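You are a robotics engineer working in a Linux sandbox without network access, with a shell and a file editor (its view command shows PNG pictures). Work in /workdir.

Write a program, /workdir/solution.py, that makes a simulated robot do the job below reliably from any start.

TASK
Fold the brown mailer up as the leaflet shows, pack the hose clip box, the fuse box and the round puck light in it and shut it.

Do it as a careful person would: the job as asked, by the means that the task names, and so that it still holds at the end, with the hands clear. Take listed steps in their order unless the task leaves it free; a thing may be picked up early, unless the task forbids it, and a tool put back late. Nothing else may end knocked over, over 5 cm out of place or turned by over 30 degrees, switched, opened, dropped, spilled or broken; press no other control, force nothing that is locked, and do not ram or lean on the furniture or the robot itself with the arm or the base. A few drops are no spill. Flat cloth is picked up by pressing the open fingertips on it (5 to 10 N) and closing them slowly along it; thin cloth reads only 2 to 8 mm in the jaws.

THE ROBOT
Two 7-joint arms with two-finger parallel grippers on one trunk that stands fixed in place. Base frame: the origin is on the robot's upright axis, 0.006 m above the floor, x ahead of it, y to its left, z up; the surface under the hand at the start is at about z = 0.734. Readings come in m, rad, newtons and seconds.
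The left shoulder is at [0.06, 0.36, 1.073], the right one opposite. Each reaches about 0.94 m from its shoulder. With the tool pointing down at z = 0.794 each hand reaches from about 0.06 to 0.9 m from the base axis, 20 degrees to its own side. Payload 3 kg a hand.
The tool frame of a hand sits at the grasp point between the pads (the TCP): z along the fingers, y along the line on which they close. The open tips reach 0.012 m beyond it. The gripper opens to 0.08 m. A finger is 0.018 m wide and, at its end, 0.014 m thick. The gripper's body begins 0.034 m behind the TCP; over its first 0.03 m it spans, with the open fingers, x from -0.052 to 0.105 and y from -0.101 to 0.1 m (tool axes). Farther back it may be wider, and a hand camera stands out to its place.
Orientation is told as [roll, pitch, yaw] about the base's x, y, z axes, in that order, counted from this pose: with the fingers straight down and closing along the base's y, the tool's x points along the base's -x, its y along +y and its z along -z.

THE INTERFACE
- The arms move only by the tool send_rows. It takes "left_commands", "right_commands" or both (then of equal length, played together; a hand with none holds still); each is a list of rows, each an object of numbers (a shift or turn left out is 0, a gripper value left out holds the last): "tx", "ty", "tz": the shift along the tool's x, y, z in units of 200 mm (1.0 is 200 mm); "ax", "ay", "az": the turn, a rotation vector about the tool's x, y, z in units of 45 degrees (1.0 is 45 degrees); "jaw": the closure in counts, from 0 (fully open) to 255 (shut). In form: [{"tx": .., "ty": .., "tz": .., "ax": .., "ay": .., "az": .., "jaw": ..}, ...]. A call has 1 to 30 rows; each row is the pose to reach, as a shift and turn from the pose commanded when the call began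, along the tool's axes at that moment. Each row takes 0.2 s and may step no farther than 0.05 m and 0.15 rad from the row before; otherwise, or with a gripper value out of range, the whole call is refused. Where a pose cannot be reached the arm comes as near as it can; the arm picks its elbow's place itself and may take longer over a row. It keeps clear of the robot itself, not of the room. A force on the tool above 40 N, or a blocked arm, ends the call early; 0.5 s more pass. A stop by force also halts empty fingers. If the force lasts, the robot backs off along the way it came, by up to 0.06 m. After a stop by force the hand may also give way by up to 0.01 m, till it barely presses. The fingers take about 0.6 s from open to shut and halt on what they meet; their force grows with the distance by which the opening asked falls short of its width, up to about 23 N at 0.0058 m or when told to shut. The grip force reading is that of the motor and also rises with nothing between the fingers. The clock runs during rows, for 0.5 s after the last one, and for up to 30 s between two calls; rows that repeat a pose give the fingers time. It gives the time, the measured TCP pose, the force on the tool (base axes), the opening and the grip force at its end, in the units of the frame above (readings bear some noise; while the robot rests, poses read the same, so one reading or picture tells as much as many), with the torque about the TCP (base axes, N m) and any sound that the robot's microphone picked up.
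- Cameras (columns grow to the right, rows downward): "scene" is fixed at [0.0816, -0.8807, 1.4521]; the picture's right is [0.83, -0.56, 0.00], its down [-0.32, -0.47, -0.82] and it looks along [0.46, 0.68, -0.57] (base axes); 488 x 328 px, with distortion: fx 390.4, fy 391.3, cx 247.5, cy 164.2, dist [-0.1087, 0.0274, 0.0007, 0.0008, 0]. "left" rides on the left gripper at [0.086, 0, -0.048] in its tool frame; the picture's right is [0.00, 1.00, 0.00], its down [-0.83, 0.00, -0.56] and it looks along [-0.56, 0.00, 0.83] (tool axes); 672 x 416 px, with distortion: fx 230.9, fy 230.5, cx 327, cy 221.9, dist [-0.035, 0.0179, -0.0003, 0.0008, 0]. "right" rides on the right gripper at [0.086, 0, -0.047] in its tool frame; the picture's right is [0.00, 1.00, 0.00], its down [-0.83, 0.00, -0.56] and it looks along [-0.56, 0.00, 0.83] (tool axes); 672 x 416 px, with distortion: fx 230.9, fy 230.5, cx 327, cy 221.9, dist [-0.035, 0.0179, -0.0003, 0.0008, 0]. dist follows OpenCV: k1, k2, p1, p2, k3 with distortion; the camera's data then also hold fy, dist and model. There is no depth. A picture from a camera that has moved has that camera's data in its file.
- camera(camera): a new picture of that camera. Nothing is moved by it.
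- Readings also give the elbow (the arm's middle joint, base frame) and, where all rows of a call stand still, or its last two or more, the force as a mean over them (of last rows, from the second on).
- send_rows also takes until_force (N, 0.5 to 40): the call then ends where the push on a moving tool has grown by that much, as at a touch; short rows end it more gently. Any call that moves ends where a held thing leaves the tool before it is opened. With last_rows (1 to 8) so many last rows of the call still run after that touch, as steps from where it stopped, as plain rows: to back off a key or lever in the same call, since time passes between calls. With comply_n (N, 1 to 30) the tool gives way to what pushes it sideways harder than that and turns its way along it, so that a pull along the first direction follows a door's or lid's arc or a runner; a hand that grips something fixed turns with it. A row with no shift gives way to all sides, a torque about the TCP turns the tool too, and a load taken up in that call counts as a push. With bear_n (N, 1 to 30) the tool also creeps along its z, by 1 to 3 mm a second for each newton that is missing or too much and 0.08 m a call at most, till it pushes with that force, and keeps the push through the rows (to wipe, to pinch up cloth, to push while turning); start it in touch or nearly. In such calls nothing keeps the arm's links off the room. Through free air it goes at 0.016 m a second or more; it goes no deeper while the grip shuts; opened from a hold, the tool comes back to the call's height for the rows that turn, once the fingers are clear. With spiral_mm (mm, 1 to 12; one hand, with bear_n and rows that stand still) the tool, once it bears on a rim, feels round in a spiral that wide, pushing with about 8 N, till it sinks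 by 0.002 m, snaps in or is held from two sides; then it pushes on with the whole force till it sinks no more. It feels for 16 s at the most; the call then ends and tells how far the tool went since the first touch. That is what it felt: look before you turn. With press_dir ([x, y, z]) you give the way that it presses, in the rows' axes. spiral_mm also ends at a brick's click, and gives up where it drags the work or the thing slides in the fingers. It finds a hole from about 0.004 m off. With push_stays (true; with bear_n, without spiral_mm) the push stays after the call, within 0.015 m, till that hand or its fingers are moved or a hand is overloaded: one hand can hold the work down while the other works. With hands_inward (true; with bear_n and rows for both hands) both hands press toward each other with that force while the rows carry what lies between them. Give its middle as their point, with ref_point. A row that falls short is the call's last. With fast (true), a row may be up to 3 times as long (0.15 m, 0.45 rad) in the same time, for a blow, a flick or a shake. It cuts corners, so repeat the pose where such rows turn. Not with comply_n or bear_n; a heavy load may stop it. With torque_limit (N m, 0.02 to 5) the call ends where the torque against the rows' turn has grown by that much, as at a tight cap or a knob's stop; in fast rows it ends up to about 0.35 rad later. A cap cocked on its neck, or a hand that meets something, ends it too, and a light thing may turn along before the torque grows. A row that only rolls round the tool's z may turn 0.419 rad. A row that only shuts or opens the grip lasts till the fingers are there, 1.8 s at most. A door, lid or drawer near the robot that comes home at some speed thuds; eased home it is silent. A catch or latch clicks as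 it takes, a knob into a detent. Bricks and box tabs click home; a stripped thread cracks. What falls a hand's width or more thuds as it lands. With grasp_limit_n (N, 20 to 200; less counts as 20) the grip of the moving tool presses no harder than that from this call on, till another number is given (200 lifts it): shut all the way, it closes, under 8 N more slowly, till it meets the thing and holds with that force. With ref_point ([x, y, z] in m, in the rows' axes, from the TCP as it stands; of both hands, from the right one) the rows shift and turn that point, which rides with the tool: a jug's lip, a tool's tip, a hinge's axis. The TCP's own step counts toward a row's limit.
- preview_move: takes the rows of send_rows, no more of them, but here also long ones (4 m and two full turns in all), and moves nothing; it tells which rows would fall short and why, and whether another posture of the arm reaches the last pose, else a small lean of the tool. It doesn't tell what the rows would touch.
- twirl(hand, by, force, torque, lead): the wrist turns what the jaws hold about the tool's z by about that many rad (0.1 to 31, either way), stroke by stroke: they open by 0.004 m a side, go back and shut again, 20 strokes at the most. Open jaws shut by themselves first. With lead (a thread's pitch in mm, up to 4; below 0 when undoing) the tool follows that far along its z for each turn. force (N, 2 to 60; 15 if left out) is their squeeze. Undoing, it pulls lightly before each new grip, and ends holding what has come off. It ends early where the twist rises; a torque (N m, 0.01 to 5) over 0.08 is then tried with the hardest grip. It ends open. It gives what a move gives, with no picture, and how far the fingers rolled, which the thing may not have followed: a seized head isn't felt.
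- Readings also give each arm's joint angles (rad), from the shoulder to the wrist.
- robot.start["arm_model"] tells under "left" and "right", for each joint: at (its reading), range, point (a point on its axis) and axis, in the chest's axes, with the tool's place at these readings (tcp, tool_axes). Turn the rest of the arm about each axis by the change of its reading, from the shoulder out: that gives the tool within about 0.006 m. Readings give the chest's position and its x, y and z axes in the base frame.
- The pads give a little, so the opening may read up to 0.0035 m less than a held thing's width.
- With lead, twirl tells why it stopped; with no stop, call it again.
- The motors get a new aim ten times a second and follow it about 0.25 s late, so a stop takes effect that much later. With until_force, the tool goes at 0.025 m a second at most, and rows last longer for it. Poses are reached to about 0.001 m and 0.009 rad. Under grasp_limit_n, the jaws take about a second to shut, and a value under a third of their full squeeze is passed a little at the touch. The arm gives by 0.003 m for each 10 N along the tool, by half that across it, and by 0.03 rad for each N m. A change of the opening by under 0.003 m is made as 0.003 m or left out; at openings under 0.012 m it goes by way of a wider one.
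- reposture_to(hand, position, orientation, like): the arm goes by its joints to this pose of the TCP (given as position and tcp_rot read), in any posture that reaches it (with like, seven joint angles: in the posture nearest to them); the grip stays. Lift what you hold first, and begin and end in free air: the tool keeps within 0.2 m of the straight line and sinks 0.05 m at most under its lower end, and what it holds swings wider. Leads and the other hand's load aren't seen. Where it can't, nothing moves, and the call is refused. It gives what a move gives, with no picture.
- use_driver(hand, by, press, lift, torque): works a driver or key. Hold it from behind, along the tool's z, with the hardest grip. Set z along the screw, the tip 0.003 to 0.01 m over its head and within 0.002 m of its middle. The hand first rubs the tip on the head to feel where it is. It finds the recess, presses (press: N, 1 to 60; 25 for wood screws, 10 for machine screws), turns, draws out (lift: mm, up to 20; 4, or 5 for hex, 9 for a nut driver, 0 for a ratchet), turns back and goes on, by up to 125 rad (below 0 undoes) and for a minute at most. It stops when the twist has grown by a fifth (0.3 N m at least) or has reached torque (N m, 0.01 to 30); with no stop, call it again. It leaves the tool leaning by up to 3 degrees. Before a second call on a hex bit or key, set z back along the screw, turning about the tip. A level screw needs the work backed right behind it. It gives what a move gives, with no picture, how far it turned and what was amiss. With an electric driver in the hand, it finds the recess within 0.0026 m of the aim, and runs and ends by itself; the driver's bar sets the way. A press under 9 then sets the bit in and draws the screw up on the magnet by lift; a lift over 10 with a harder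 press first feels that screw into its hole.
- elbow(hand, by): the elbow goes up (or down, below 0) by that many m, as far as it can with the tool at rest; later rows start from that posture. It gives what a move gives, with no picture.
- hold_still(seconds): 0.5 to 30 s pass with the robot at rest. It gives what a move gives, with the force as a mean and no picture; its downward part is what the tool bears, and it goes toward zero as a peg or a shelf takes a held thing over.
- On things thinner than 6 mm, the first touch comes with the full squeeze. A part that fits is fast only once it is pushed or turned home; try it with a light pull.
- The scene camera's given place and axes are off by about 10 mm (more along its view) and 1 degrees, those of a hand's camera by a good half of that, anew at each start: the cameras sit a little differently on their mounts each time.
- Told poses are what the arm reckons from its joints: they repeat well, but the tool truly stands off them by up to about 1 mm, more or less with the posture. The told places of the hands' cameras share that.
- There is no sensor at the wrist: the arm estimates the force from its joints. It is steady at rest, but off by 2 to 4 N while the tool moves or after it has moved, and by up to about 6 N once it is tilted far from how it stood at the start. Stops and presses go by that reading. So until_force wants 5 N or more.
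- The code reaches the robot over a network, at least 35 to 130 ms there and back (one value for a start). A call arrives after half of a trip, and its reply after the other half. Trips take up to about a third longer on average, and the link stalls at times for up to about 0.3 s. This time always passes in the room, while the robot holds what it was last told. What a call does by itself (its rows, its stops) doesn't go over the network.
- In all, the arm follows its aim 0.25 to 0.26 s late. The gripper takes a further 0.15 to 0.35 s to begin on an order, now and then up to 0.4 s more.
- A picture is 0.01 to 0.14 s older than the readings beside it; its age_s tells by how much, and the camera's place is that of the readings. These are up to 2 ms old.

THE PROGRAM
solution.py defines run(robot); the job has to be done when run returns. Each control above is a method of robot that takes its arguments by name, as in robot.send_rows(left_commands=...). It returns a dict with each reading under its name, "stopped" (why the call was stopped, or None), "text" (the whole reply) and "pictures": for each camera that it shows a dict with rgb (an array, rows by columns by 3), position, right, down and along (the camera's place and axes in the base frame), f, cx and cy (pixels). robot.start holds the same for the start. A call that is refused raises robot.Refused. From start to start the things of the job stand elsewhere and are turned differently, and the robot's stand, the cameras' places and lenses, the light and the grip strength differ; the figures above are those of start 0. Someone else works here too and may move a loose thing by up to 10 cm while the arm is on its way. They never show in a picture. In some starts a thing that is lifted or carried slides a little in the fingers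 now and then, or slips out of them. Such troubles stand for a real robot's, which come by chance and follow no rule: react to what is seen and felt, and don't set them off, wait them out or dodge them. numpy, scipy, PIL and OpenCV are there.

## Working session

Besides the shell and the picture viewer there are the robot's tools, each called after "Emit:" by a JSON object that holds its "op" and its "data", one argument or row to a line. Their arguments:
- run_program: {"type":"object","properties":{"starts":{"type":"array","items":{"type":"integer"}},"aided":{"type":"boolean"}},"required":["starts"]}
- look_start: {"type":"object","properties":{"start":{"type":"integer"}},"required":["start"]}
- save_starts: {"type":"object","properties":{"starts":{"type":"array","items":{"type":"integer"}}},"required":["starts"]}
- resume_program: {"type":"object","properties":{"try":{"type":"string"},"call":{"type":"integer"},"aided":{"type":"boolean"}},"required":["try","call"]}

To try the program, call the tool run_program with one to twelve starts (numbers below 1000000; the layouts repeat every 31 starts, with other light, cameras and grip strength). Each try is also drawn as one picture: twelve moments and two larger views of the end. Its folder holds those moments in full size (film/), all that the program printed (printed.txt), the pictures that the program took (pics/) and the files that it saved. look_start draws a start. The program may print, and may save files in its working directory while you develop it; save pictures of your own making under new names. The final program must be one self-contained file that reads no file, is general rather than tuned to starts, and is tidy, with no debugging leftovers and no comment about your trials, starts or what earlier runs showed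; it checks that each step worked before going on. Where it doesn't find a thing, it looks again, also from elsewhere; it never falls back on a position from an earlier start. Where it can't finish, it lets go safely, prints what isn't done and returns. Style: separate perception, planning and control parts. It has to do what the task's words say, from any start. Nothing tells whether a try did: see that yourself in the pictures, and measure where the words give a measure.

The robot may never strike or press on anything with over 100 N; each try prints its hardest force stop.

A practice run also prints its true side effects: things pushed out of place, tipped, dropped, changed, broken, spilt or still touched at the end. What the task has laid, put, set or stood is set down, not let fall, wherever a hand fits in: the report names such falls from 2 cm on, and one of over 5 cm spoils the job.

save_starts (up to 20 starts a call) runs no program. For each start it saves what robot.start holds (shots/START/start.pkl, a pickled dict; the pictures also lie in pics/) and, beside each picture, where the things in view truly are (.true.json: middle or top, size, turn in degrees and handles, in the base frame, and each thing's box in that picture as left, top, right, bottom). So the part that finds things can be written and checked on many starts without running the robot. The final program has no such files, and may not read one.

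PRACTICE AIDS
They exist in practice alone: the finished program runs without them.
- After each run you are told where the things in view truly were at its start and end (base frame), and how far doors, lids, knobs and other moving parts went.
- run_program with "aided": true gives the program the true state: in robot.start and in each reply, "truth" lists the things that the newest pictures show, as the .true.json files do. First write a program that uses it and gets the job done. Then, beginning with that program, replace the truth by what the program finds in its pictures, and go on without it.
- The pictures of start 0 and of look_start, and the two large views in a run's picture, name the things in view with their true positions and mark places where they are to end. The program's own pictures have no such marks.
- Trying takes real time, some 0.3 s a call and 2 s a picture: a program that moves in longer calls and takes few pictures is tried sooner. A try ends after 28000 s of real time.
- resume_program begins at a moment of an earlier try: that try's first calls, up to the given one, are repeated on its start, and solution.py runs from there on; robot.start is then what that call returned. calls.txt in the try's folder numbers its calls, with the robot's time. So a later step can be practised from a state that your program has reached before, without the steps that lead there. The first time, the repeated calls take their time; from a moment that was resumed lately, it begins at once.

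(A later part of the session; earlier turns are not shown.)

```bash
cd /workdir && sed -n 1,330p src/e_job.py
```

```text
# ======================================================================================================
# The job: each step is looked at, done, and looked at again
# ======================================================================================================

TRIES = 4
EAR_IN = 76  # an ear that is bent less bars the side wall
# creases: the angles that the step aims at; done: whether what was last seen and heard is good enough.
Step = namedtuple("Step", "name site act creases done")
# way: the base-frame poses by which the hand has come since it took the thing.
Load = namedtuple("Load", "hand thing way")


def attempt(name, act):
    """Act; tell whether it went as planned."""
    try:
        act()
    except Setback as setback:
        print(f"While trying to {name}: {setback}")
        return False
    return True


class Job:
    def __init__(self, robot):
        self.link, self.scene = Link(robot), Scene()
        self.views = []  # the latest look from above
        self.load = None  # the thing last picked up

    def steps(self):
        steps = [
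            Step("raise the front wall", FRONT_SITE, self.raise_front_wall, {"front wall": 85},
                 lambda: self.bent("front wall", 72)),
            Step("ease the tuck's crease", BACK_SITE, self.ease_tuck, {"tuck": 20}, lambda: self.bent("tuck", 13)),
            Step("raise the back wall", BACK_SITE, self.raise_back_wall, {"back wall": 86, "lid": 0, "tuck": 21},
                 lambda: self.bent("back wall", 62)),
        ]
        for side, back in ((LEFT, 66), (RIGHT, 88)):
            ears = {f"{side} back ear": 88, f"{side} front ear": 88}
            walls = {f"{side} outer wall": 90, f"{side} wall top": 89, f"{side} inner wall": 91}
            steps += [
                Step(f"fold in the {side} ears", SIDE_SITE[side], partial(self.fold_ears, side), {**ears, "back wall": back},
                     lambda ears=ears: all(self.bent(ear, EAR_IN) for ear in ears)),
                Step("set the back wall upright", SIDE_SITE[side], partial(self.nudge_back_wall, side), {"back wall": 86},
                     lambda: self.bent("back wall", 80)),
                Step(f"roll in the {side} wall", SIDE_SITE[side], partial(self.roll_side, side, walls), walls,
                     lambda side=side: side in self.scene.latched and self.bent(f"{side} outer wall", 82)),
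            ]
        steps += [Step(f"pack the {thing.name}", BOX_SITE, partial(self.pack, thing), {}, partial(self.is_packed, thing))
                  for thing in THINGS]
        steps += [Step(f"fold the {side} wing", BOX_SITE, partial(self.fold_wing, side), {f"{side} wing": 92, "tuck": 14},
                       partial(self.bent, f"{side} wing", 84)) for side in HANDS]
        return steps + [
            Step("fold the tuck", SHUT_SITE, self.fold_tuck, {"tuck": 52}, lambda: self.bent("tuck", 40)),
            Step("shut the lid", SHUT_SITE, self.shut_lid, {"lid": 90, "tuck": 90}, lambda: self.bent("lid", 86)),
        ]

    def bent(self, crease, least):
        return self.scene.mailer[crease] >= least

    def perform(self, step):
        for _ in range(TRIES):
            if step.done():
                return
            self.bring_to(step.site)
            self.look(step.creases, likely=attempt(step.name, step.act))
        if not step.done():
            raise Setback(f"could not {step.name}")

    # ---- Hands ----

    def hands(self, worker=LEFT):
        """The working hand and its helper, in the mailer's frame."""
        frame = Frame.of(self.scene.mailer)
        return [Hand(self.link, side, frame, mirrored=worker == RIGHT) for side in (worker, OTHER[worker])]

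    def table_hand(self, side):
        """A hand in the base frame, with heights counted from the table."""
        return Hand(self.link, side, Frame(z=self.scene.mailer["z"] if self.scene.mailer else TABLE_HEIGHT))

    def move_pair(self, x, y, apart_by, yaw, lean):
        """Both hands at cruising height, on either side of a point and turned alike."""
        x, y = np.clip(x, 440, 660), np.clip(y, -100, 100)
        self.link.play({side: self.table_hand(side).cruise_path(Pose((x, y + s * apart_by / 2), attitude(s * yaw, lean), OPEN))
                        for side, s in SIGN.items()}, rest=2)
        for side in HANDS:
            self.link.settle(side)

    def standby_pose(self, side):
        s = SIGN[side]
        extra = np.clip(s * self.scene.mailer["y"], 0, 200) if self.scene.mailer else 0
        return Pose((520, s * (310 + extra), CRUISE), attitude(-50 * s, -10), OPEN)

    def stand_by(self):
        """Both hands from over the mailer to their own sides, with the elbows out."""
        self.link.play({side: [self.table_hand(side).to_base(self.standby_pose(side))] for side in HANDS})
        for side in HANDS:
            self.link.swing_elbow(side)

    def make_way(self, side):
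        """Take an idle hand farther out than it stands by."""
        hand = self.table_hand(side)
        if hand.is_up():
            standby = self.standby_pose(side)
            hand.approach(standby._replace(place=vec(*standby.place) + (0, 110 * SIGN[side], 0)))

    def lift_away(self, hand):
        if 1.5 < hand.pose.gap < 20:
            hand.set_gap(45)
        hand.rise(12, 6)
        clear = Pose((*hand.aim.place[:2], max(150, hand.aim.place[2])))
        hand.travel(clear, hand.from_base(hand.overhead(hand.aim._replace(gap=None))), step=30)
        hand.approach(self.standby_pose(hand.side))

    def withdraw(self):
        """Let go and take the hands up and aside, the higher one first."""
        if self.load and self.holds_load():
            attempt(f"put the {self.load.thing.name} back", self.put_back)
        self.load = None
        for hand in 3 * sorted(map(self.table_hand, HANDS), key=lambda hand: -hand.pose.place[2]):
            if not hand.is_up() and not attempt("withdraw", partial(self.lift_away, hand)):
                attempt("make way", partial(self.make_way, OTHER[hand.side]))

    # ---- Looking ----

    def view(self, side):
        return self.link.view(self.scene.cameras[side])

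    def view_pair(self, *pose):
        self.move_pair(*pose)
        return [self.view(side) for side in HANDS]

    def survey(self):
        """Find the blank, feel the table's height, and work out how the cameras sit and where there is room."""
        self.link.play({side: [Pose(vec(*self.link.aim[side].place[:2], TABLE_HEIGHT + CRUISE))] for side in HANDS})
        for x in (500, 560, 450, 500):
            views = self.view_pair(x, 0, 560, 0, -20) + self.view_pair(x, 0, 560, 0, 15)
            if not self.scene.find_blank(views):
                continue
            hub = spread_over([place_of(self.scene.mailer)], [HUB])[0, 0]
            self.stand_by()
            hand = self.table_hand(LEFT if hub[1] > 0 else RIGHT)
            hand.approach(Pose((*hub, 35), attitude(-45 * SIGN[hand.side]), 0))
            self.scene.mailer["z"] += hand.feel_level(40) - CARD
            self.withdraw()
            for pose in ((440, -160, 0), (400, -90, 0), (300, 0, -25)):
                views += self.view_pair(min(hub[0], 560), hub[1], *pose)
            if self.scene.calibrate(views, self.scene.mailer, 0.1):
                self.scene.table, self.views = Table(views, self.scene.mailer), views[-2:]
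                return
        raise Setback("could not find the flat mailer")

    def look(self, hoped=None, likely=False):
        """Take the hands off and find the mailer from above."""
        self.withdraw()
        x, y, _ = place_of(self.scene.mailer)
        # An ear that still sticks out shows against the table only from behind and above its own side.
        side_views = self.view_pair(x + 130, y, 380, -90, 0) if any("ear" in crease for crease in hoped or ()) else []
        x = min(560, x + (-50 if self.bent("back wall", 45) else 50))
        for pose in ((x, y, 300, 0, -25), (x, y, 440, -70, 0), (500, 0, 560, 0, -20)):
            self.views = self.view_pair(*pose)
            if self.scene.locate_mailer(self.views + side_views, hoped, likely):
                return
        raise Setback("lost sight of the mailer")

    def confirm(self, side):
        """See with a hand that stands by that the mailer still lies where it was."""
        known = self.scene.mailer
        found = self.scene.locate_mailer([self.view(side)])
        seen, self.scene.mailer = self.scene.mailer, known
        if found and apart(known, seen) > 8:
            raise Setback("the mailer has moved")

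    def things_on_table(self):
        seen = {thing: self.scene.locate_thing(thing, self.views) for thing in THINGS}
        return {thing: state for thing, state in seen.items() if state and not self.in_box(state)}

    def in_box(self, state):
        u, v, _ = Frame.of(self.scene.mailer).inward(Frame.of(state).origin)
        return abs(u) < 55 and abs(v) < 90

    def is_packed(self, thing):
        state = self.scene.locate_thing(thing, self.views, CARD)
        return bool(state) and self.in_box(state)

    def search(self, thing):
        state = self.scene.locate_thing(thing, self.views)
        for pose in ((480, 0, 800, 0, -25), (560, 0, 700, 0, 0), (560, 0, 400, -90, 0)):
            state = state or self.scene.locate_thing(thing, self.view_pair(*pose))
        if not state:
            raise Setback(f"the {thing.name} is not to be seen")
        return state

    # ---- Holding and moving the mailer ----

    def pin(self, helper, pose):
        """Press the flat card on the table."""
        helper.approach(pose._replace(place=vec(*pose.place) + (0, 0, 30)))
        helper.creep(pose)
        helper.feel_level()
        helper.bear_down(20)
        self.confirm(OTHER[helper.side])

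    def grip_card(self, helper, above, path):
        helper.approach(*above)
        helper.creep(*path)
        helper.follow([Pose(gap=gap) for gap in np.linspace(helper.pose.gap, 13, 5)], 1, rest=2)
        helper.set_gap(0, grasp_limit_n=200)
        if not 1.5 < helper.pose.gap < 6:
            raise Setback("the grip missed the card")
        self.confirm(OTHER[helper.side])

    def grip_front_wall(self, helper, v=78, lean=-20):
        """The hand leans along the wall, because pads set square to the card's edge can snag on it."""
        bend = min(self.scene.mailer["front wall"], 90)
        above = FrontWall.grip(bend, v, lean, 42)
        self.grip_card(helper, [Pose((-90, v - lean, 135), above.axes, 50), above], [FrontWall.grip(bend, v, lean)])
        helper.follow([FrontWall.grip(90, v, lean)], 2)

    def bring_to(self, site):
        """Slide the mailer to where the step can be done, after setting aside what lies in the way."""
        table, slack = self.scene.table, 15
        for _ in range(14):
            mailer = self.scene.mailer
            present = place_of(mailer)
            goal = present if self.bent("back wall", 60) and self.bent("lid", 15) else site.choose(table, present, slack)
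            route = present[None] if goal is present else plan_slide(table, mailer, goal)
            zone = zone_of(mailer, route, site)
            ahead = zone | zone_ahead(table, site)
            # While the blank lies flat, everything is within reach; so room is made then for the later steps too.
            clearance = Table.distances(~(zone if self.bent("front wall", 30) else ahead))
            in_the_way = [thing for thing, state in self.things_on_table().items()
                          if Table.read(clearance, rim(thing.solids(state)[0], 10)).min() < 12]
            self.stand_by()
            try:
                if in_the_way:
                    self.set_aside(in_the_way[0], ahead)
                elif goal is present:
                    return
                else:
                    slack = min(1.6 * slack, 60)
                    (self.slide_by_wall if self.bent("front wall", 60) else self.slide_flat)(route)
            except Setback as setback:
                print(f"While making room: {setback}")
            self.look()
        raise Setback("the mailer did not get to its place")

    def slide_flat(self, route):
        """Steer the blank by its edges, with the fingertips just clear of the table."""
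        hands, paths = list(map(self.table_hand, HANDS)), notch_paths(self.scene.table, route)
        if not paths[LEFT]:
            raise Setback("there is no room to steer the blank")
        for hand in hands:
            start = paths[hand.side][0]
            hand.approach(start._replace(place=start.place + (0, 0, 30)))
            hand.creep(Pose(start.place + (0, 0, 4)))
            if Table.read(self.scene.table.inside, start.place[None]) > 20:
                hand.find_table()
            hand.follow([start], 1)
        if self.link.play({hand.side: list(map(hand.to_base, paths[hand.side])) for hand in hands}, 10, doubts=1, until_force=9):
            raise Setback("the blank caught on something")

    def slide_by_wall(self, route):
        turning = abs(route[-1, 2] - route[0, 2]) > 30 or route[0, 2] > 45
        side = LEFT if turning or route[:, 1].mean() > 0 else RIGHT
        hand = self.hands(side)[0]
        self.grip_front_wall(hand, 25, 12)
        self.make_way(OTHER[side])
        grip = hand.aim._replace(gap=None)
        path = [Hand(self.link, side, Frame(*place, self.scene.mailer["z"]), side == RIGHT).to_base(grip) for place in route]
        if self.link.play({side: path}, 10):
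            raise Setback("the mailer slipped from the fingers")
        hand.frame = Frame(*route[-1], self.scene.mailer["z"])
        hand.set_gap(45)
        hand.travel(Pose(hand.aim.place + (0, 0, 50)), Pose(hand.aim.place + (-30, 0, 80)), step=20)

    # ---- Folding the box ----

    def raise_front_wall(self):
        worker, helper = self.hands(LEFT if self.scene.mailer["y"] < 25 else RIGHT)
        self.pin(helper, FrontWall.HOLD)
        worker.approach(Pose((-150, 170, 260), attitude(-45), OPEN), FrontWall.at(0, 77, rise=110), FrontWall.at(0, 77, rise=30))
        worker.creep(FrontWall.at(0, 77, rise=5))
        worker.find_table()
        if not self.bent("front wall", 15):
            worker.follow([FrontWall.at(0, 61.5)], 1.2)
            worker.follow(FrontWall.lift() + [FrontWall.at(40, 80)], 4)
        worker.follow([FrontWall.at(8, 80, 92), FrontWall.at(0, 70, 92, 2)], 30)
        worker.follow(FrontWall.overfold(), 10)
        self.link.wait(6)
        worker.follow(FrontWall.leave(), 15)

    def ease_tuck(self):
        worker, helper = self.hands()
        self.pin(helper, BackWall.HOLD_LID)
        worker.travel(Pose((250, 240, 150), attitude(-90), 0), BackWall.at((328, 80), 150), BackWall.tuck_edge(0, 71, 30))
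        worker.creep(BackWall.tuck_edge(0, 71, 5))
        worker.find_table()
        worker.follow([BackWall.tuck_edge(0, 57)], 1.5)
        worker.follow([BackWall.tuck_edge(a, 57) for a in range(3, 52, 3)] + [BackWall.tuck_edge(40, 80)], 4)
        worker.travel(Pose((300, 200, 150)), Pose((200, 260, 200)))

    def raise_back_wall(self):
        worker, helper = self.hands()
        self.pin(helper, BackWall.HOLD_SIDE)
        worker.travel(Pose((250, 240, 280), attitude(-90), 0), BackWall.at((326, 100), 100), BackWall.at((326, 30)))
        worker.creep(BackWall.at((324, 1.5)))
        worker.follow(BackWall.take_up(), 3)
        worker.follow(BackWall.raise_up(), 12)
        worker.follow([BackWall.over(135, 235, gap) for gap in range(10, 81, 10)], 3)
        worker.follow(BackWall.slide_down(), 8)
        worker.follow([BackWall.over(a, 54) for a in (140, 144, 149)], 3)
        self.link.wait(6)
        worker.follow([Pose((120, 20, 70)), Pose((200, 20, 150))], 15)

    def nudge_back_wall(self, side):
        worker, helper = self.hands(side)
        self.grip_front_wall(self.hands(helper.side)[0])
        helper.bear_down(15)
        behind = BackWall.nudge(self.scene.mailer["back wall"] - 10)
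        worker.approach(behind)
        worker.follow([BackWall.nudge(80, 0.6), BackWall.nudge(93, 1), BackWall.nudge(70)], 12)
        worker.travel(Pose((190, 40, 300)))

    def lead_round(self, worker, name, pose_at, top):
        """Take a flap between the fingers from its free end, bend it to the top angle and let the crease set."""
        first = np.interp(self.scene.mailer[name], (0, 40, 90), (-19, 30, 80))
        start, outward = pose_at(first), turn(2, max(first, 0))
        worker.approach(start._replace(place=start.place + outward @ (-30, 90, 80)), Pose(start.place + outward @ (0, 50, 10)))
        worker.creep(start)
        worker.follow([pose_at(a) for a in np.arange(top, first, -10)[::-1]], 12)
```

```bash
cd /workdir && cat runs/082_start406/printed.txt | head; head -80 runs/082_start406/calls.txt | cut -c1-260; ls runs/082_start406 runs/082_start406/film
```

```text
While making room: the left hand touched down above the table
While making room: the left hand touched down above the table
While making room: the left hand touched down above the table
While making room: the left hand touched down above the table
While making room: the left hand touched down above the table
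While making room: the left hand touched down above the table
While making room: the left hand touched down above the table
While making room: the left hand touched down above the table
While making room: the left hand touched down above the table
While making room: the left hand touched down above the table
1 1.0 s send_rows
2 2.8 s send_rows
3 2.8 s camera
4 2.9 s camera
5 5.0 s send_rows
6 5.0 s camera
7 5.1 s camera
8 8.4 s send_rows
9 10.6 s reposture_to
10 13.0 s reposture_to
11 17.2 s send_rows
12 23.7 s send_rows
13 24.9 s send_rows
14 25.9 s send_rows
15 29.1 s send_rows
16 31.9 s send_rows
17 35.6 s send_rows
18 35.7 s camera
19 35.8 s camera
20 38.8 s send_rows
21 38.9 s camera
22 39.0 s camera
23 42.6 s send_rows
24 42.7 s camera
25 42.8 s camera
26 45.9 s send_rows
27 46.9 s reposture_to
28 50.4 s send_rows
29 50.4 s camera
30 51.7 s send_rows
31 51.7 s camera
32 53.3 s send_rows
33 55.1 s send_rows
34 56.3 s send_rows
35 57.8 s send_rows
36 59.2 s send_rows
37 60.8 s send_rows
38 62.8 s send_rows
39 63.7 s send_rows
40 66.7 s send_rows
41 69.2 s send_rows
42 72.0 s send_rows
43 72.1 s camera
44 72.2 s camera
45 74.8 s send_rows
46 78.4 s reposture_to
47 79.5 s reposture_to
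48 83.2 s send_rows
49 83.2 s camera
50 84.5 s send_rows
51 84.7 s camera
52 86.3 s send_rows
53 88.2 s send_rows
54 89.4 s send_rows
55 90.6 s send_rows
56 91.8 s send_rows
57 93.3 s send_rows
58 95.3 s send_rows
59 96.3 s send_rows
60 99.2 s send_rows
61 101.8 s send_rows
62 104.6 s send_rows
63 104.7 s camera
64 104.8 s camera
65 107.2 s send_rows
66 108.4 s reposture_to
67 109.5 s reposture_to
68 113.1 s send_rows
69 114.9 s send_rows
70 117.0 s send_rows
71 118.1 s send_rows
72 122.1 s send_rows
73 123.9 s send_rows
74 127.0 s send_rows
75 128.0 s send_rows
76 137.5 s send_rows
77 138.9 s send_rows
78 139.8 s send_rows
79 143.2 s send_rows
80 146.0 s send_rows
runs/082_start406:
calls.txt
film
film.png
pics
printed.txt
solution.py

runs/082_start406/film:
00_0s.png
01_24s.png
02_43s.png
03_69s.png
04_88s.png
05_113s.png
06_146s.png
07_190s.png
08_225s.png
09_278s.png
10_329s.png
11_403s.png
```

View /workdir/runs/082_start406/film.png

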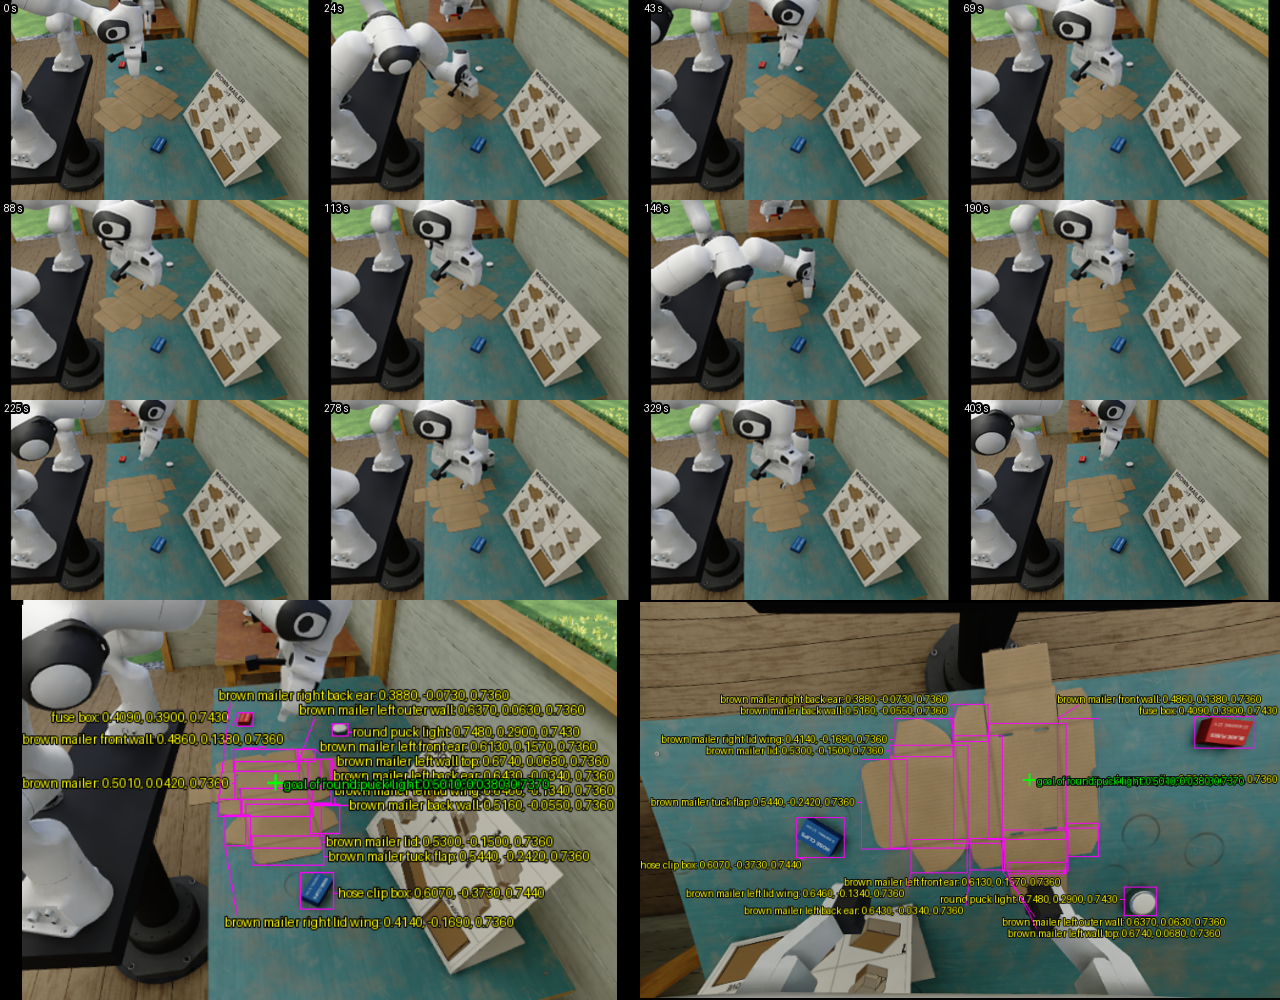

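```bash
cd /workdir && sed -n 330,551p src/e_job.py; cat mk.py; cat dev/shim.py
```

```text
        worker.follow([pose_at(a) for a in np.arange(top, first, -10)[::-1]], 12)
        self.link.wait(5)
        worker.follow([pose_at(a) for a in np.linspace(top - 20, 80, 5)], 15)

    def fold_ears(self, side):
        worker, helper = self.hands(side)
        self.grip_front_wall(self.hands(helper.side)[0])
        helper.bear_down(15)
        if not self.bent(f"{side} back ear", EAR_IN):
            # Until one side is latched, the push on the ear tips the back wall outward.
            back = self.scene.mailer["back wall"]
            tipped = [88] * 3 if self.scene.latched else [back - 2, min(back, 76), min(back, 66)]
            self.lead_round(worker, f"{side} back ear", lambda a: back_ear(a, np.interp(a, (0, 90, 150), tipped)), 150)
            worker.rise(40)
            worker.travel(Pose((-20, 130, 110), attitude(), 0))
        else:
            worker.approach(Pose((-60, 170, 110), attitude(), 0))
        if not self.bent(f"{side} front ear", EAR_IN):
            start = front_ear(-25)
            worker.travel(Pose(start.place + (0, 0, 40)))
            worker.creep(start)
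            worker.follow([front_ear(a) for a in (*range(-20, 91, 10), *range(92, 153, 10))], 12)
            self.link.wait(5)
            worker.follow([front_ear(a) for a in (140, 120, 100, 92, 90, 75)], 15)

    def roll_side(self, side, walls):
        worker, helper = self.hands(side)
        self.grip_front_wall(self.hands(helper.side)[0])
        helper.bear_down(15)
        if self.bent(f"{side} outer wall", 82):
            worker.approach(SideWall.astride(50, 97, 110))
            worker.creep(SideWall.astride(50, 97, 46))
        else:
            if sum(self.scene.mailer[crease] for crease in walls) > 140:
                worker.approach(SideWall.push_up()[0])
                worker.creep(*SideWall.push_up(), force=20)
            else:
                self.roll_up(worker)
            worker.creep(*SideWall.turn_down(worker.pose.gap), force=20)
            worker.follow([SideWall.astride(gap, z=43) for gap in (26, 20, 14)], 40, rest=3)
        if self.latch(worker):
            squared = ("front wall", "back wall", f"{side} front ear", f"{side} back ear")
            self.scene.latched.add(side)
            self.scene.mailer.update(walls, **dict.fromkeys(squared, 89.5))
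        worker.set_gap(44)
        worker.rise(70)
        worker.travel(Pose((-30, 220, 170)))

    def roll_up(self, worker):
        worker.approach(SideWall.at((259, 30)))
        worker.creep(SideWall.at((259, 5)))
        worker.find_table()
        if not self.bent(f"{worker.side} inner wall", 12):
            worker.follow([SideWall.edge(0, 67)], 1.5)
            worker.follow([SideWall.edge(a, 67 + a / 25) for a in range(3, 49, 3)], 4)
            worker.follow([SideWall.at(point) for point in ((240, 42), (254, 25), (254, 1))], 12)
        worker.follow([SideWall.edge(a, 69, -8) for a in range(8, 71, 6)], 8)
        worker.follow([SideWall.face(0, 8, a, along) for a, along in ((70, 60), (80, 58), (92, 57), (96, 52))], 6)
        worker.follow(SideWall.roll(), 12)

    def latch(self, worker):
        """Square the wall's top under the palm, squeeze the tabs over their slots and press till they click."""
        def square():
            worker.follow([SideWall.astride(38, 99)], 40, rest=3)
            worker.bear(28, 25)

        def squeeze(pinch):
            worker.follow([SideWall.astride(gap) for gap in (26, 18, 12, 0)], 40, rest=3)
            worker.set_gap(pinch, 5)
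            worker.bear(22, 12)
            worker.set_gap(34)
            worker.bear(26, 12)

        before = self.link.clicks
        for pinch in SideWall.PINCHES:
            for press, lift in ((square, 13), (partial(squeeze, pinch), 16)):
                worker.rise(lift if attempt("latch the wall", press) else 5)
                if self.link.clicks >= before + 2:
                    return True
        return False

    # ---- Packing ----

    def pick(self, thing, state):
        """Take a thing off the table; gives the hand, a little above where the thing lay."""
        table, mailer = self.scene.table, self.scene.mailer
        hand = self.table_hand(LEFT if state["y"] > mailer["y"] else RIGHT)
        neighbours = [place_of(seen)[:2] for other, seen in self.things_on_table().items() if other != thing]
        yaw = grip_yaw(headroom(table, mailer), thing, state, neighbours, hand.side)
        hover = Pose((state["x"], state["y"], 120), attitude(yaw), OPEN)
        if hand_room(beside_card(mailer), hover.place, yaw) < -5:
            self.slide_by_wall(plan_slide(table, mailer, retreat(table, mailer, hover.place[:2])))
            raise Setback(f"the {thing.name} lay too close to the mailer")
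        hand.approach(hover)
        state = self.scene.locate_thing(thing, [self.view(hand.side)])
        if not state or np.linalg.norm(place_of(state)[:2] - hover.place[:2]) > 15:
            raise Setback(f"the {thing.name} is no longer where it was")
        axes = attitude(yaw if thing.round else yaw + wrap(state["yaw"] - yaw, 180)) @ CARRY
        hand.travel(Pose((state["x"], state["y"], 45), axes, thing.width + 24))
        if not self.view(hand.side).shows(thing.colour, thing.solids(state)):
            raise Setback(f"the {thing.name} is not between the fingers")
        hand.creep(Pose((state["x"], state["y"], TIP + GRIP_HEIGHT)), force=8)
        hand.set_gap(0, 1, grasp_limit_n=20)
        self.load = Load(hand, thing, [])
        if not self.holds_load():
            hand.set_gap(OPEN)
            raise Setback(f"the grip missed the {thing.name}")
        return hand

    def holds_load(self):
        return -8 < self.load.hand.pose.gap - self.load.thing.width < 3

    def carry(self, hand, *path):
        for pose in path:
            self.load.way.append(self.link.aim[hand.side]._replace(gap=None))
            hand.follow([pose], 20, rest=1)
            if not self.holds_load():
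                raise Setback(f"the {self.load.thing.name} slipped from the fingers")

    def set_down(self, pose):
        hand, thing, _ = self.load
        hand.probe(pose)
        hand.set_gap(thing.width + 24)

    def put_back(self):
        hand, _, way = self.load
        origin, *others = map(hand.from_base, way or [self.link.aim[hand.side]])
        for pose in others[::-1]:
            hand.follow([pose], 20)
        self.set_down(origin)

    def set_aside(self, thing, zone):
        """Move a thing out of the zone."""
        table, mailer, things = self.scene.table, self.scene.mailer, self.things_on_table()
        hand = self.pick(thing, things.pop(thing))
        start = hand.aim.place
        spot = parking_place(table, zone, start[:2], [place_of(state)[:2] for state in things.values()], hand.side)
        via = detour(headroom(table, mailer), start[:2], spot)
        self.carry(hand, *(Pose((*point, start[2] + 23)) for point in (start[:2], via, spot)))
        self.set_down(Pose((*spot, start[2] + 0.5)))

    def pack(self, thing):
        state = self.search(thing)
        self.stand_by()
        picker = self.pick(thing, state)
        origin = picker.aim.place[:2]
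        hand, slot = Hand(self.link, picker.side, Frame.of(self.scene.mailer)), slot_pose(thing)
        gate = Pose((-40, 250 * SIGN[hand.side], 50), attitude() @ CARRY)
        via = detour(headroom(self.scene.table, self.scene.mailer), origin, hand.to_base(gate).place[:2])
        self.carry(picker, Pose((*origin, 50)), Pose((*via, 50)))
        self.carry(hand, gate)
        self.confirm(OTHER[hand.side])
        seat = None if thing.round else seat_in_hand(thing, self.view(hand.side), self.link.pose(hand.side))
        if seat and (abs(seat["shift"] - 2) > 9 or seat["drop"] > 7 or abs(seat["tilt"]) > 12):
            raise Setback(f"the {thing.name} has slid in the fingers")
        above = vec(slot.place[0] - 8, 0.9 * slot.place[1], 110)
        self.carry(hand, Pose((-40, 170 * SIGN[hand.side], 107)), Pose(above, slot.axes))
        self.link.settle(hand.side)
        if hand.probe(slot) and hand.pose.place[2] > slot.place[2] + 40:
            raise Setback("the way into the mailer is barred")
        hand.follow([Pose(hand.aim.place - (0, 2 * np.sign(SLOTS[thing][1]), 0), gap=thing.width + 7)], 5, rest=3)
        hand.travel(Pose(above + (-5, 0, 20), attitude() @ CARRY), step=15)
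        hand.travel(Pose(above + (-40, 0, 60)))

    # ---- Shutting ----

    def fold_wing(self, side):
        worker, helper = self.hands(side)
        axes = attitude(-90, 0, -28)
        self.grip_card(self.hands(helper.side)[0], [Pose((40, 200, 280), axes, 60), Pose((55, 130, 250))],
                       [Pose((55, 73, 226)), Pose((68, 73, 226), gap=30)])
        helper.bear_down(11)
        self.lead_round(worker, f"{side} wing", wing, 162)
        worker.travel(Pose(wing(80).place + (-45, 0, 20)), Pose((-40, 250, 240)))

    def fold_tuck(self):
        worker = self.hands()[1]
        now = self.scene.mailer["tuck"]
        astride = Lid.palm(now, 25)
        worker.approach(astride._replace(place=astride.place - (22, 0, 0)))
        worker.follow([Lid.palm(now, 3)] + [Lid.palm(a) for a in np.arange(now + 4, 41, 4)], 4)
        worker.follow([Lid.palm(a) for a in range(45, 106, 10)], 10)
        worker.follow([Lid.palm(a) for a in range(95, 44, -10)] + [Lid.palm(50, 60)], 15)

    def shut_lid(self):
        helper, worker = self.hands()
        lid, tuck = np.clip(self.scene.mailer["lid"], 0, 58), self.scene.mailer["tuck"]
        helper.approach(Lid.backstop(245, 115))
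        worker.approach(Lid.front_tip(lid, tuck, rise=30))
        self.confirm(worker.side)
        worker.creep(Lid.front_tip(lid, tuck), *Lid.swing(lid), force=20)
        helper.travel(Lid.backstop(110), Lid.backstop(85), step=20)
        helper.follow([Lid.backstop(65.8)], 3)
        lid = max(lid, 50)
        try:
            worker.creep(*(Lid.front_tip(lid, tuck) for tuck in (85, 95, 105, 113)), force=20)
            worker.creep(*(Lid.both_tips(a, 113) for a in (55, 60, 65) if a > lid), Lid.both_tips(71, 110), force=20)
            worker.follow([Lid.rear_tip(71, lean, gap) for lean, gap in ((24, 48), (16, 54), (8, 58))], 3, rest=2)
        except Setback:
            worker.set_gap(OPEN)
            raise
        finally:
            helper.travel(Lid.backstop(200, 100))
        worker.follow([Lid.rear_tip(80, 3), Lid.rear_tip(88, -3), Lid.rear_tip(91, -3)], 3, until_force=15)
        worker.bear(12)
        self.link.wait(6)
        worker.rise(40)


def run(robot):
    job = Job(robot)
    steps = job.steps()
    try:
        job.survey()
        while steps:
            job.perform(steps[0])
            steps.pop(0)
        print("The mailer is folded, packed and shut.")
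    except (Setback, robot.Refused) as reason:
        print(f"Stopped: {reason}. Not done: {', '.join(step.name for step in steps)}.")
    finally:
        job.withdraw()
#!/usr/bin/env python3
"""mk.py final | mk.py [last=N] [tries=N] [from=RUNDIRPREFIX:STEP]"""
import sys,glob,pickle,zlib,base64
src=''.join(open(f).read() for f in sorted(glob.glob('/workdir/src/*.py')))
if sys.argv[1:]!=['final']:
    o=dict(a.split('=') for a in sys.argv[1:]); R=None
    if 'from' in o:
        d,k=o['from'].split(':'); M=pickle.load(open(glob.glob(f'/workdir/runs/{d}')[0]+'/log.pkl','rb'))['marks']
        n=min(n for n in M if M[n]['step']>=int(k)); R=(n,base64.b64encode(zlib.compress(pickle.dumps(M[n]))).decode()); print('resume at call',n)
    if 'at' in o:
        d,n=o['at'].split(':'); n=int(n); L=pickle.load(open(glob.glob(f'/workdir/runs/{d}')[0]+'/log.pkl','rb')); M=L['marks']
        S=M[max(k for k in M if k<=n)]; f=next(f for f in L['fits'] if f[0]>n); S.update(mailer=f[2],nolook=1)
        R=(n,base64.b64encode(zlib.compress(pickle.dumps(S))).decode())
    src+=open('/workdir/dev/shim.py').read()+f"\nRESUME={R!r}\nLAST={o.get('last',99)}\nTRIES={o.get('tries',4)}\n"
    src+=open(o['exp']).read() if 'exp' in o else 'experiment=None\n'
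open('/workdir/solution.py','w').write(src)


# ---------------- development shim ----------------
import pickle, sys, base64, zlib, traceback, builtins
_LOG=open('out.txt','w')
def print(*a): _LOG.write(' '.join(map(str,a))+'\n'); _LOG.flush()
np.set_printoptions(precision=1,suppress=True,linewidth=200)
_SH={'front wall':'F','back wall':'B','lid':'lid','tuck flap':'tuck','tuck':'tuck'}
for _s in HANDS:
    for _a,_b in {'front ear':'fe','back ear':'be','outer wall':'o','wall top':'t','inner wall':'i','lid wing':'w','wing':'w'}.items(): _SH[_s+' '+_a]=_s[0].upper()+_b
class Spy:
    def __init__(s,robot,n):
        s.quiet=0; s.r=robot; s.start=robot.start; s.Refused=robot.Refused; s.n=n; s.truth={}; s.log=[]; s.job=None; s.ang={}; s.note(robot.start); s.pics={}; s.last=robot.start
    def note(s,r): s.truth={t['name']:t for t in r.get('truth',[])}
    def angles(s): return {_SH[n[13:]]:t['now'] for n,t in s.truth.items() if 'now' in t}
    def merr(s):
        m=s.truth.get('brown mailer'); st=s.job.scene.mailer
        if not(m and st): return ''
        p=Frame.of(st).inward(1000*vec(*m['centre'])); return f'|M {p[0]:.0f} {p[1]:.0f} {p[2]-1.5:.0f} y{wrap(m["yaw"]+90-st["yaw"]):.0f}'+(f' t{m["tilt"]}' if m['tilt'] else '')+'|'
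    def sync(s):
        m=s.truth['brown mailer']; s.job.scene.mailer.update(x=1000*m['centre'][0],y=1000*m['centre'][1],yaw=wrap(m['yaw']+90))
    def camera(s,camera):
        r=s.r.camera(camera=camera); s.n+=1; s.note(r); p=r['pictures'][camera]
        if p: s.pics[s.n]=(camera,{k:v for k,v in p.items() if k!='rgb'},tuple(s.job.link.pose(camera)) if camera!='scene' else None,s.truth)
        return r
    def __getattr__(s,name):
        def call(**kw):
            r=getattr(s.r,name)(**kw); s.n+=1; s.note(r); s.log.append({'n':s.n,**{k:v for k,v in r.items() if k!='pictures'}})
            f=sys._getframe(1); sub=''
            while f.f_back and not isinstance(f.f_locals.get('self'),Job): sub=f.f_code.co_name; f=f.f_back
            ex=[l.replace("the force on the tool changed by as much as was asked; the commanded pose now lies on the row's line, as far along as the tool got",'TOUCH').replace('; the commanded pose is now the measured one','').replace('the force on the tool passed its limit at','LIMIT').replace(' (the readings are from after the stop)','').replace('out of reach, approached as far as the arm can','SHORT') for l in r['text'].split('\n') if l and not l.startswith(('t:','left_','right_','chest','left joints','right joints','stops so far'))]
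            if getattr(s,'quiet',0) and not ex: return r
            if f.f_code.co_name in('move_pair','stand_by','withdraw') and not ex: return r
            st=s.job.scene.mailer; F=Frame.of(st) if st else Frame(); o=f'[{s.n}] {f.f_code.co_name}+{f.f_lineno-f.f_code.co_firstlineno}.{sub}'
            for h in HANDS:
                if h+'_commands' in kw or name=='hold_still':
                    o+=' %s(%.0f %.0f %.1f) F(%.0f %.0f %.0f) g%.1f'%(h[0].upper(),*F.inward(1000*vec(*r[h+'_position'])),*(vec(*r.get(h+'_mean force',r[h+'_wrist_force']))@F.axes),r[h+'_finger_gap']*1000)
            a=s.angles(); ch={k:v for k,v in a.items() if abs(v-s.ang.get(k,0))>1.4}; s.ang.update(ch)
            print(o,s.merr(),*[f'{k}={v:.0f}' for k,v in sorted(ch.items())],*ex); return r
        return call
def run(robot):
    spy=Spy(robot,RESUME[0] if RESUME else 0); job=spy.job=Job(spy); steps=job.steps(); marks={}; fits=[]; first=0
    loc=Scene.locate_mailer; fo=fit_outline; lastfit=[None]
    def fit2(*a,**k): lastfit[0]=fo(*a,**k); return lastfit[0]
    globals()['fit_outline']=fit2
    def locate(self,views,hoped=None,likely=False):
        before=dict(self.mailer); ok=loc(self,views,hoped,likely); m=self.mailer; a={**spy.ang,**spy.angles()}; fits.append((spy.n,len(views),before,hoped,set(self.latched),a))
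        f=lastfit[0]
        print(f'  [{spy.n}] SEE{len(views)}','' if ok else 'FAILED',place_of(m),spy.merr(),f'{f.matched}/{f.share:.2f}' if f else '',*[f'{_SH[k]}={m[k]:.0f}'+(f'({a[_SH[k]]:.0f})' if _SH[k] in a else '') for k in PANELS if len(views)>1 and (k in (hoped or {}) or abs(m[k]-a.get(_SH[k],m[k]))>5)]); return ok
    Scene.locate_mailer=locate
    sih=seat_in_hand
    def seat2(thing,view,pose):
        r=sih(thing,view,pose); t=spy.truth.get(thing.name); print(f'  [{spy.n}] SEAT',r and vec(*r.values()),t and (1000*vec(*t['centre'])-pose.place)@pose.axes@FINGERS_DOWN+(0,0,22-thing.height/2),t and t['tilt']); return r
    globals()['seat_in_hand']=seat2
    lt=Scene.locate_thing; said=set()
    def lt2(self,thing,views,level=0):
        r=lt(self,thing,views,level); t=spy.truth.get(thing.name)
        e=r and t and np.linalg.norm(place_of(r)[:2]-1000*vec(*t['centre'])[:2])
        if (t and not r or e and e>4 or level) and (spy.n,thing,level) not in said:
            said.add((spy.n,thing,level)); F=Frame.of(self.mailer); print(f'  [{spy.n}] THING',thing.colour,level,r and F.inward(Frame.of(r).origin),'true',t and F.inward(1000*vec(*t['centre'])),t and t['tilt'])
        return r
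    Scene.locate_thing=lt2
    shw=View.shows
    def shw2(v,colour,solids):
        if sys._getframe(1).f_code.co_name=='pick': print(f'  [{spy.n}] SHOWS',colour,round(v.masks[colour][(v.render(solids)>0)&v.masks['clear']].mean(),2))
        return shw(v,colour,solids)
    View.shows=shw2
    def mark(): marks[spy.n]=dict(step=cur[0],mailer=dict(job.scene.mailer),mounts={h:c.mount for h,c in job.scene.cameras.items()},casts={h:c.cast for h,c in job.scene.cameras.items()},latched=set(job.scene.latched),inside=np.int16(job.scene.table.inside),room=np.int16(np.clip(job.scene.table.room,-200,300)))
    cur=[0]
    try:
        if RESUME:
            S=pickle.loads(zlib.decompress(base64.b64decode(RESUME[1]))); first=S['step']; sc=job.scene; sc.mailer,sc.latched=S['mailer'],S['latched']
            for h,c in sc.cameras.items(): c.mount,c.cast=S['mounts'][h],S.get('casts',{}).get(h)
            sc.table=Table.__new__(Table); sc.table.inside,sc.table.room=np.float32(S['inside']),np.float32(S['room']); S.get('nolook') or job.look()
        else:
            job.survey(); print('SURVEY',place_of(job.scene.mailer),round(job.scene.mailer['z'],1),spy.merr(),*[c.mount for c in job.scene.cameras.values()],'sites',*[s.choose(job.scene.table) for s in SITES])
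        if experiment: experiment(job,spy); return
        for i,step in list(enumerate(steps))[first:LAST+1]:
            cur[0]=i; mark(); print(f'== {i} {step.name} @{spy.n}'); job.perform(step)
        print('FINISHED')
    except Setback as e: print('STOPPED',e)
    except Exception: print(traceback.format_exc())
    finally: pickle.dump(dict(log=spy.log,marks=marks,pics=spy.pics,fits=fits),open('log.pkl','wb'))
```

```bash
cd /workdir && ./mk.py tries=1 last=0 && sed -i 's/for _ in range(14):/for _ in range(6):/' solution.py && cat last.sh
```

```text
#!/bin/bash
# print out.txt of the newest run
d=$(ls -d /workdir/runs/* | sort -V | tail -1); echo $d; tail -n ${1:-100} $d/out.txt | cut -c1-${2:-260}; tail -n 8 $d/printed.txt
```

Emit:
{"op": "run_program", "data": {
  "starts": [406,432],
  "aided": true
}}

```text
start 406: the program ran to its end; ended at 236 s after 135 calls; force stops 0; side effects: none; picture: runs/083_start406/film.png
truly, at the start (base frame, m): brown mailer middle [0.563, -0.007, 0.736], turned 132.0 degrees; hose clip box middle [0.607, -0.373, 0.744], turned -123.0 degrees; brown mailer inside top [0.56, -0.009, 0.737], turned 132.0 degrees; fuse box middle [0.411, 0.315, 0.743], turned -98.0 degrees; round puck light middle [0.668, 0.24, 0.743], turned -78.0 degrees; brown mailer left back ear middle [0.578, -0.167, 0.736], turned to 0.0 degrees (shut 90.0, open 0.0); brown mailer left lid wing middle [0.498, -0.225, 0.736], turned to 0.0 degrees (shut 90.0, open 0.0); brown mailer back wall middle [0.49, -0.073, 0.736], turned to -0.0 degrees (shut 90.0, open 0.0); brown mailer lid middle [0.419, -0.138, 0.736], turned to 0.0 degrees (shut 90.0, open 0.0); brown mailer right front ear middle [0.547, 0.154, 0.736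], turned to -0.0 degrees (shut 90.0, open 0.0); brown mailer left outer wall middle [0.655, -0.108, 0.736], turned to 0.0 degrees (shut 90.0, open 0.0); brown mailer left wall top middle [0.681, -0.136, 0.736], turned to 0.0 degrees (shut 90.0, open 0.0); brown mailer tuck flap middle [0.351, -0.201, 0.736], turned to -0.0 degrees (shut 90.0, open 0.0); brown mailer left inner wall middle [0.705, -0.163, 0.736], turned to 0.0 degrees (shut 90.0, open 0.0); brown mailer right lid wing middle [0.339, -0.052, 0.736], turned to 0.0 degrees (shut 90.0, open 0.0); brown mailer right inner wall middle [0.42, 0.149, 0.736], turned to 0.0 degrees (shut 90.0, open 0.0)
truly, at the end (base frame, m): brown mailer middle [0.5, 0.044, 0.736], turned -172.0 degrees; hose clip box middle [0.607, -0.373, 0.744], turned -123.0 degrees; brown mailer inside top [0.501, 0.04, 0.737], turned -172.0 degrees; fuse box middle [0.41, 0.389, 0.743], turned -98.0 degrees; round puck light middle [0.749, 0.291, 0.743], turned -82.0 degrees; brown mailer lid middle [0.529, -0.149, 0.736], turned to 0.0 degrees (shut 90.0, open 0.0); brown mailer left front ear middle [0.613, 0.158, 0.736], turned to 0.0 degrees (shut 90.0, open 0.0); brown mailer front wall middle [0.486, 0.14, 0.736], turned to 0.0 degrees (shut 90.0, open 0.0); brown mailer tuck flap middle [0.543, -0.24, 0.736], turned to 0.0 degrees (shut 90.0, open 0.0); brown mailer left lid wing middle [0.645, -0.132, 0.736], turned to 0.0 degrees (shut 90.0, open 0.0); brown mailer left outer wall middle [0.636, 0.064, 0.736], turned to 0.0 degrees (shut 90.0, open 0.0); brown mailer back wall middle [0.515, -0.053, 0.736], turned to -0.0 degrees (shut 90.0, open 0.0); brown mailer left wall top middle [0.673, 0.069, 0.736], turned to 0.0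 degrees (shut 90.0, open 0.0); brown mailer left back ear middle [0.642, -0.033, 0.736], turned to 0.0 degrees (shut 90.0, open 0.0); brown mailer right lid wing middle [0.413, -0.167, 0.736], turned to 0.0 degrees (shut 90.0, open 0.0); brown mailer left inner wall middle [0.71, 0.075, 0.736], turned to 0.0 degrees (shut 90.0, open 0.0)
truly, parts that move: brown mailer left back ear turns from 90 (shut) to 0 (open) degrees: 0 at the start, 0 to 0 on the way, 0 at the end; brown mailer left lid wing turns from 90 (shut) to 0 (open) degrees: 0 at the start, 0 to 0 on the way, 0 at the end; brown mailer back wall turns from 90 (shut) to 0 (open) degrees: -0 at the start, -0 to -0 on the way, -0 at the end; brown mailer lid turns from 90 (shut) to 0 (open) degrees: 0 at the start, 0 to 0 on the way, 0 at the end; brown mailer right front ear turns from 90 (shut) to 0 (open) degrees: -0 at the start, -0 to -0 on the way, 0 at the end; brown mailer left outer wall turns from 90 (shut) to 0 (open) degrees: 0 at the start, 0 to 0 on the way, 0 at the end; brown mailer left wall top turns from 90 (shut) to 0 (open) degrees: 0 at the start, 0 to 0 on the way, 0 at the end; brown mailer tuck flap turns from 90 (shut) to 0 (open) degrees: -0 at the start, -0 to -0 on the way, 0 at the end

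start 432: the program ran to its end; ended at 198 s after 102 calls; force stops 0; side effects: none; picture: runs/083_start432/film.png
truly, at the start (base frame, m): brown mailer middle [0.389, 0.01, 0.735], turned -76.0 degrees; hose clip box middle [0.372, -0.443, 0.743], turned 96.0 degrees; brown mailer inside top [0.393, 0.011, 0.736], turned -76.0 degrees; fuse box middle [0.654, 0.252, 0.742], turned -152.0 degrees; round puck light middle [0.382, 0.369, 0.742], turned -11.0 degrees; mailer leaflet middle [0.693, -0.355, 0.866], turned -75.0 degrees; brown mailer left back ear middle [0.453, 0.158, 0.735], turned to 0.0 degrees (shut 90.0, open 0.0); brown mailer left lid wing middle [0.552, 0.17, 0.735], turned to 0.0 degrees (shut 90.0, open 0.0); brown mailer left inner wall middle [0.34, 0.216, 0.735], turned to 0.0 degrees (shut 90.0, open 0.0); brown mailer left wall top middle [0.348, 0.18, 0.735], turned to 0.0 degrees (shut 90.0, open 0.0); brown mailer left outer wall middle [0.357, 0.144, 0.735], turned to 0.0 degrees (shut 90.0, open 0.0); brown mailer right inner wall middle [0.439, -0.195, 0.735], turned to 0.0 degrees (shut 90.0, open 0.0); brown mailer right back ear middle [0.514, -0.092, 0.735], turned to 0.0 degrees (shut 90.0, open 0.0); brown mailer right lid wing middle [0.607, -0.058, 0.735], turned to 0.0 degrees (shut 90.0, open 0.0); brown mailer lid middle [0.578, 0.056, 0.735], turned to -0.0 degrees (shut 90.0, open 0.0); brown mailer right wall top middle [0.43, -0.16, 0.735], turned to 0.0 degrees (shut 90.0, open 0.0)
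truly, at the end (base frame, m): brown mailer middle [0.407, 0.084, 0.735], turned -88.0 degrees; hose clip box middle [0.372, -0.443, 0.743], turned 96.0 degrees; brown mailer inside top [0.411, 0.084, 0.736], turned -88.0 degrees; fuse box middle [0.789, 0.339, 0.742], turned -152.0 degrees; round puck light middle [0.382, 0.509, 0.742], turned -11.0 degrees; brown mailer right outer wall middle [0.411, -0.054, 0.735], turned to 0.0 degrees (shut 90.0, open 0.0); brown mailer right wall top middle [0.412, -0.091, 0.735], turned to 0.2 degrees (shut 90.0, open 0.0); brown mailer left back ear middle [0.5, 0.215, 0.735], turned to 0.5 degrees (shut 90.0, open 0.0); brown mailer right back ear middle [0.508, -0.042, 0.735], turned to 0.1 degrees (shut 90.0, open 0.0); brown mailer left outer wall middle [0.403, 0.221, 0.735], turned to 0.0 degrees (shut 90.0, open 0.0); brown mailer left wall top middle [0.402, 0.258, 0.735], turned to 0.0 degrees (shut 90.0, open 0.0); brown mailer right inner wall middle [0.414, -0.128, 0.735], turned to 0.0 degrees (shut 90.0, open 0.0); brown mailer left inner wall middle [0.401, 0.295, 0.735], turned to -0.0 degrees (shut 90.0, open 0.0); brown mailer right front ear middle [0.314, -0.048, 0.735], turned to 0.1 degrees (shut 90.0, open 0.0); brown mailer left lid wing middle [0.599, 0.207, 0.735], turned to 0.0 degrees (shut 90.0, open 0.0); brown mailer right lid wing middle [0.606, -0.028, 0.735], turned to 0.0 degrees (shut 90.0, open 0.0)
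truly, parts that move: brown mailer left back ear turns from 90 (shut) to 0 (open) degrees: 0 at the start, 0 to 0.5 on the way, 0.5 at the end; brown mailer left lid wing turns from 90 (shut) to 0 (open) degrees: 0 at the start, 0 to 0 on the way, 0 at the end; brown mailer left inner wall turns from 90 (shut) to 0 (open) degrees: 0 at the start, 0 to 0 on the way, -0 at the end; brown mailer left wall top turns from 90 (shut) to 0 (open) degrees: 0 at the start, 0 to 0 on the way, 0 at the end; brown mailer left outer wall turns from 90 (shut) to 0 (open) degrees: 0 at the start, 0 to 0 on the way, 0 at the end; brown mailer right inner wall turns from 90 (shut) to 0 (open) degrees: 0 at the start, 0 to 0 on the way, 0 at the end; brown mailer right back ear turns from 90 (shut) to 0 (open) degrees: 0 at the start, 0 to 0.1 on the way, 0.1 at the end; brown mailer right lid wing turns from 90 (shut) to 0 (open) degrees: 0 at the start, 0 to 0 on the way, 0 at the end
```

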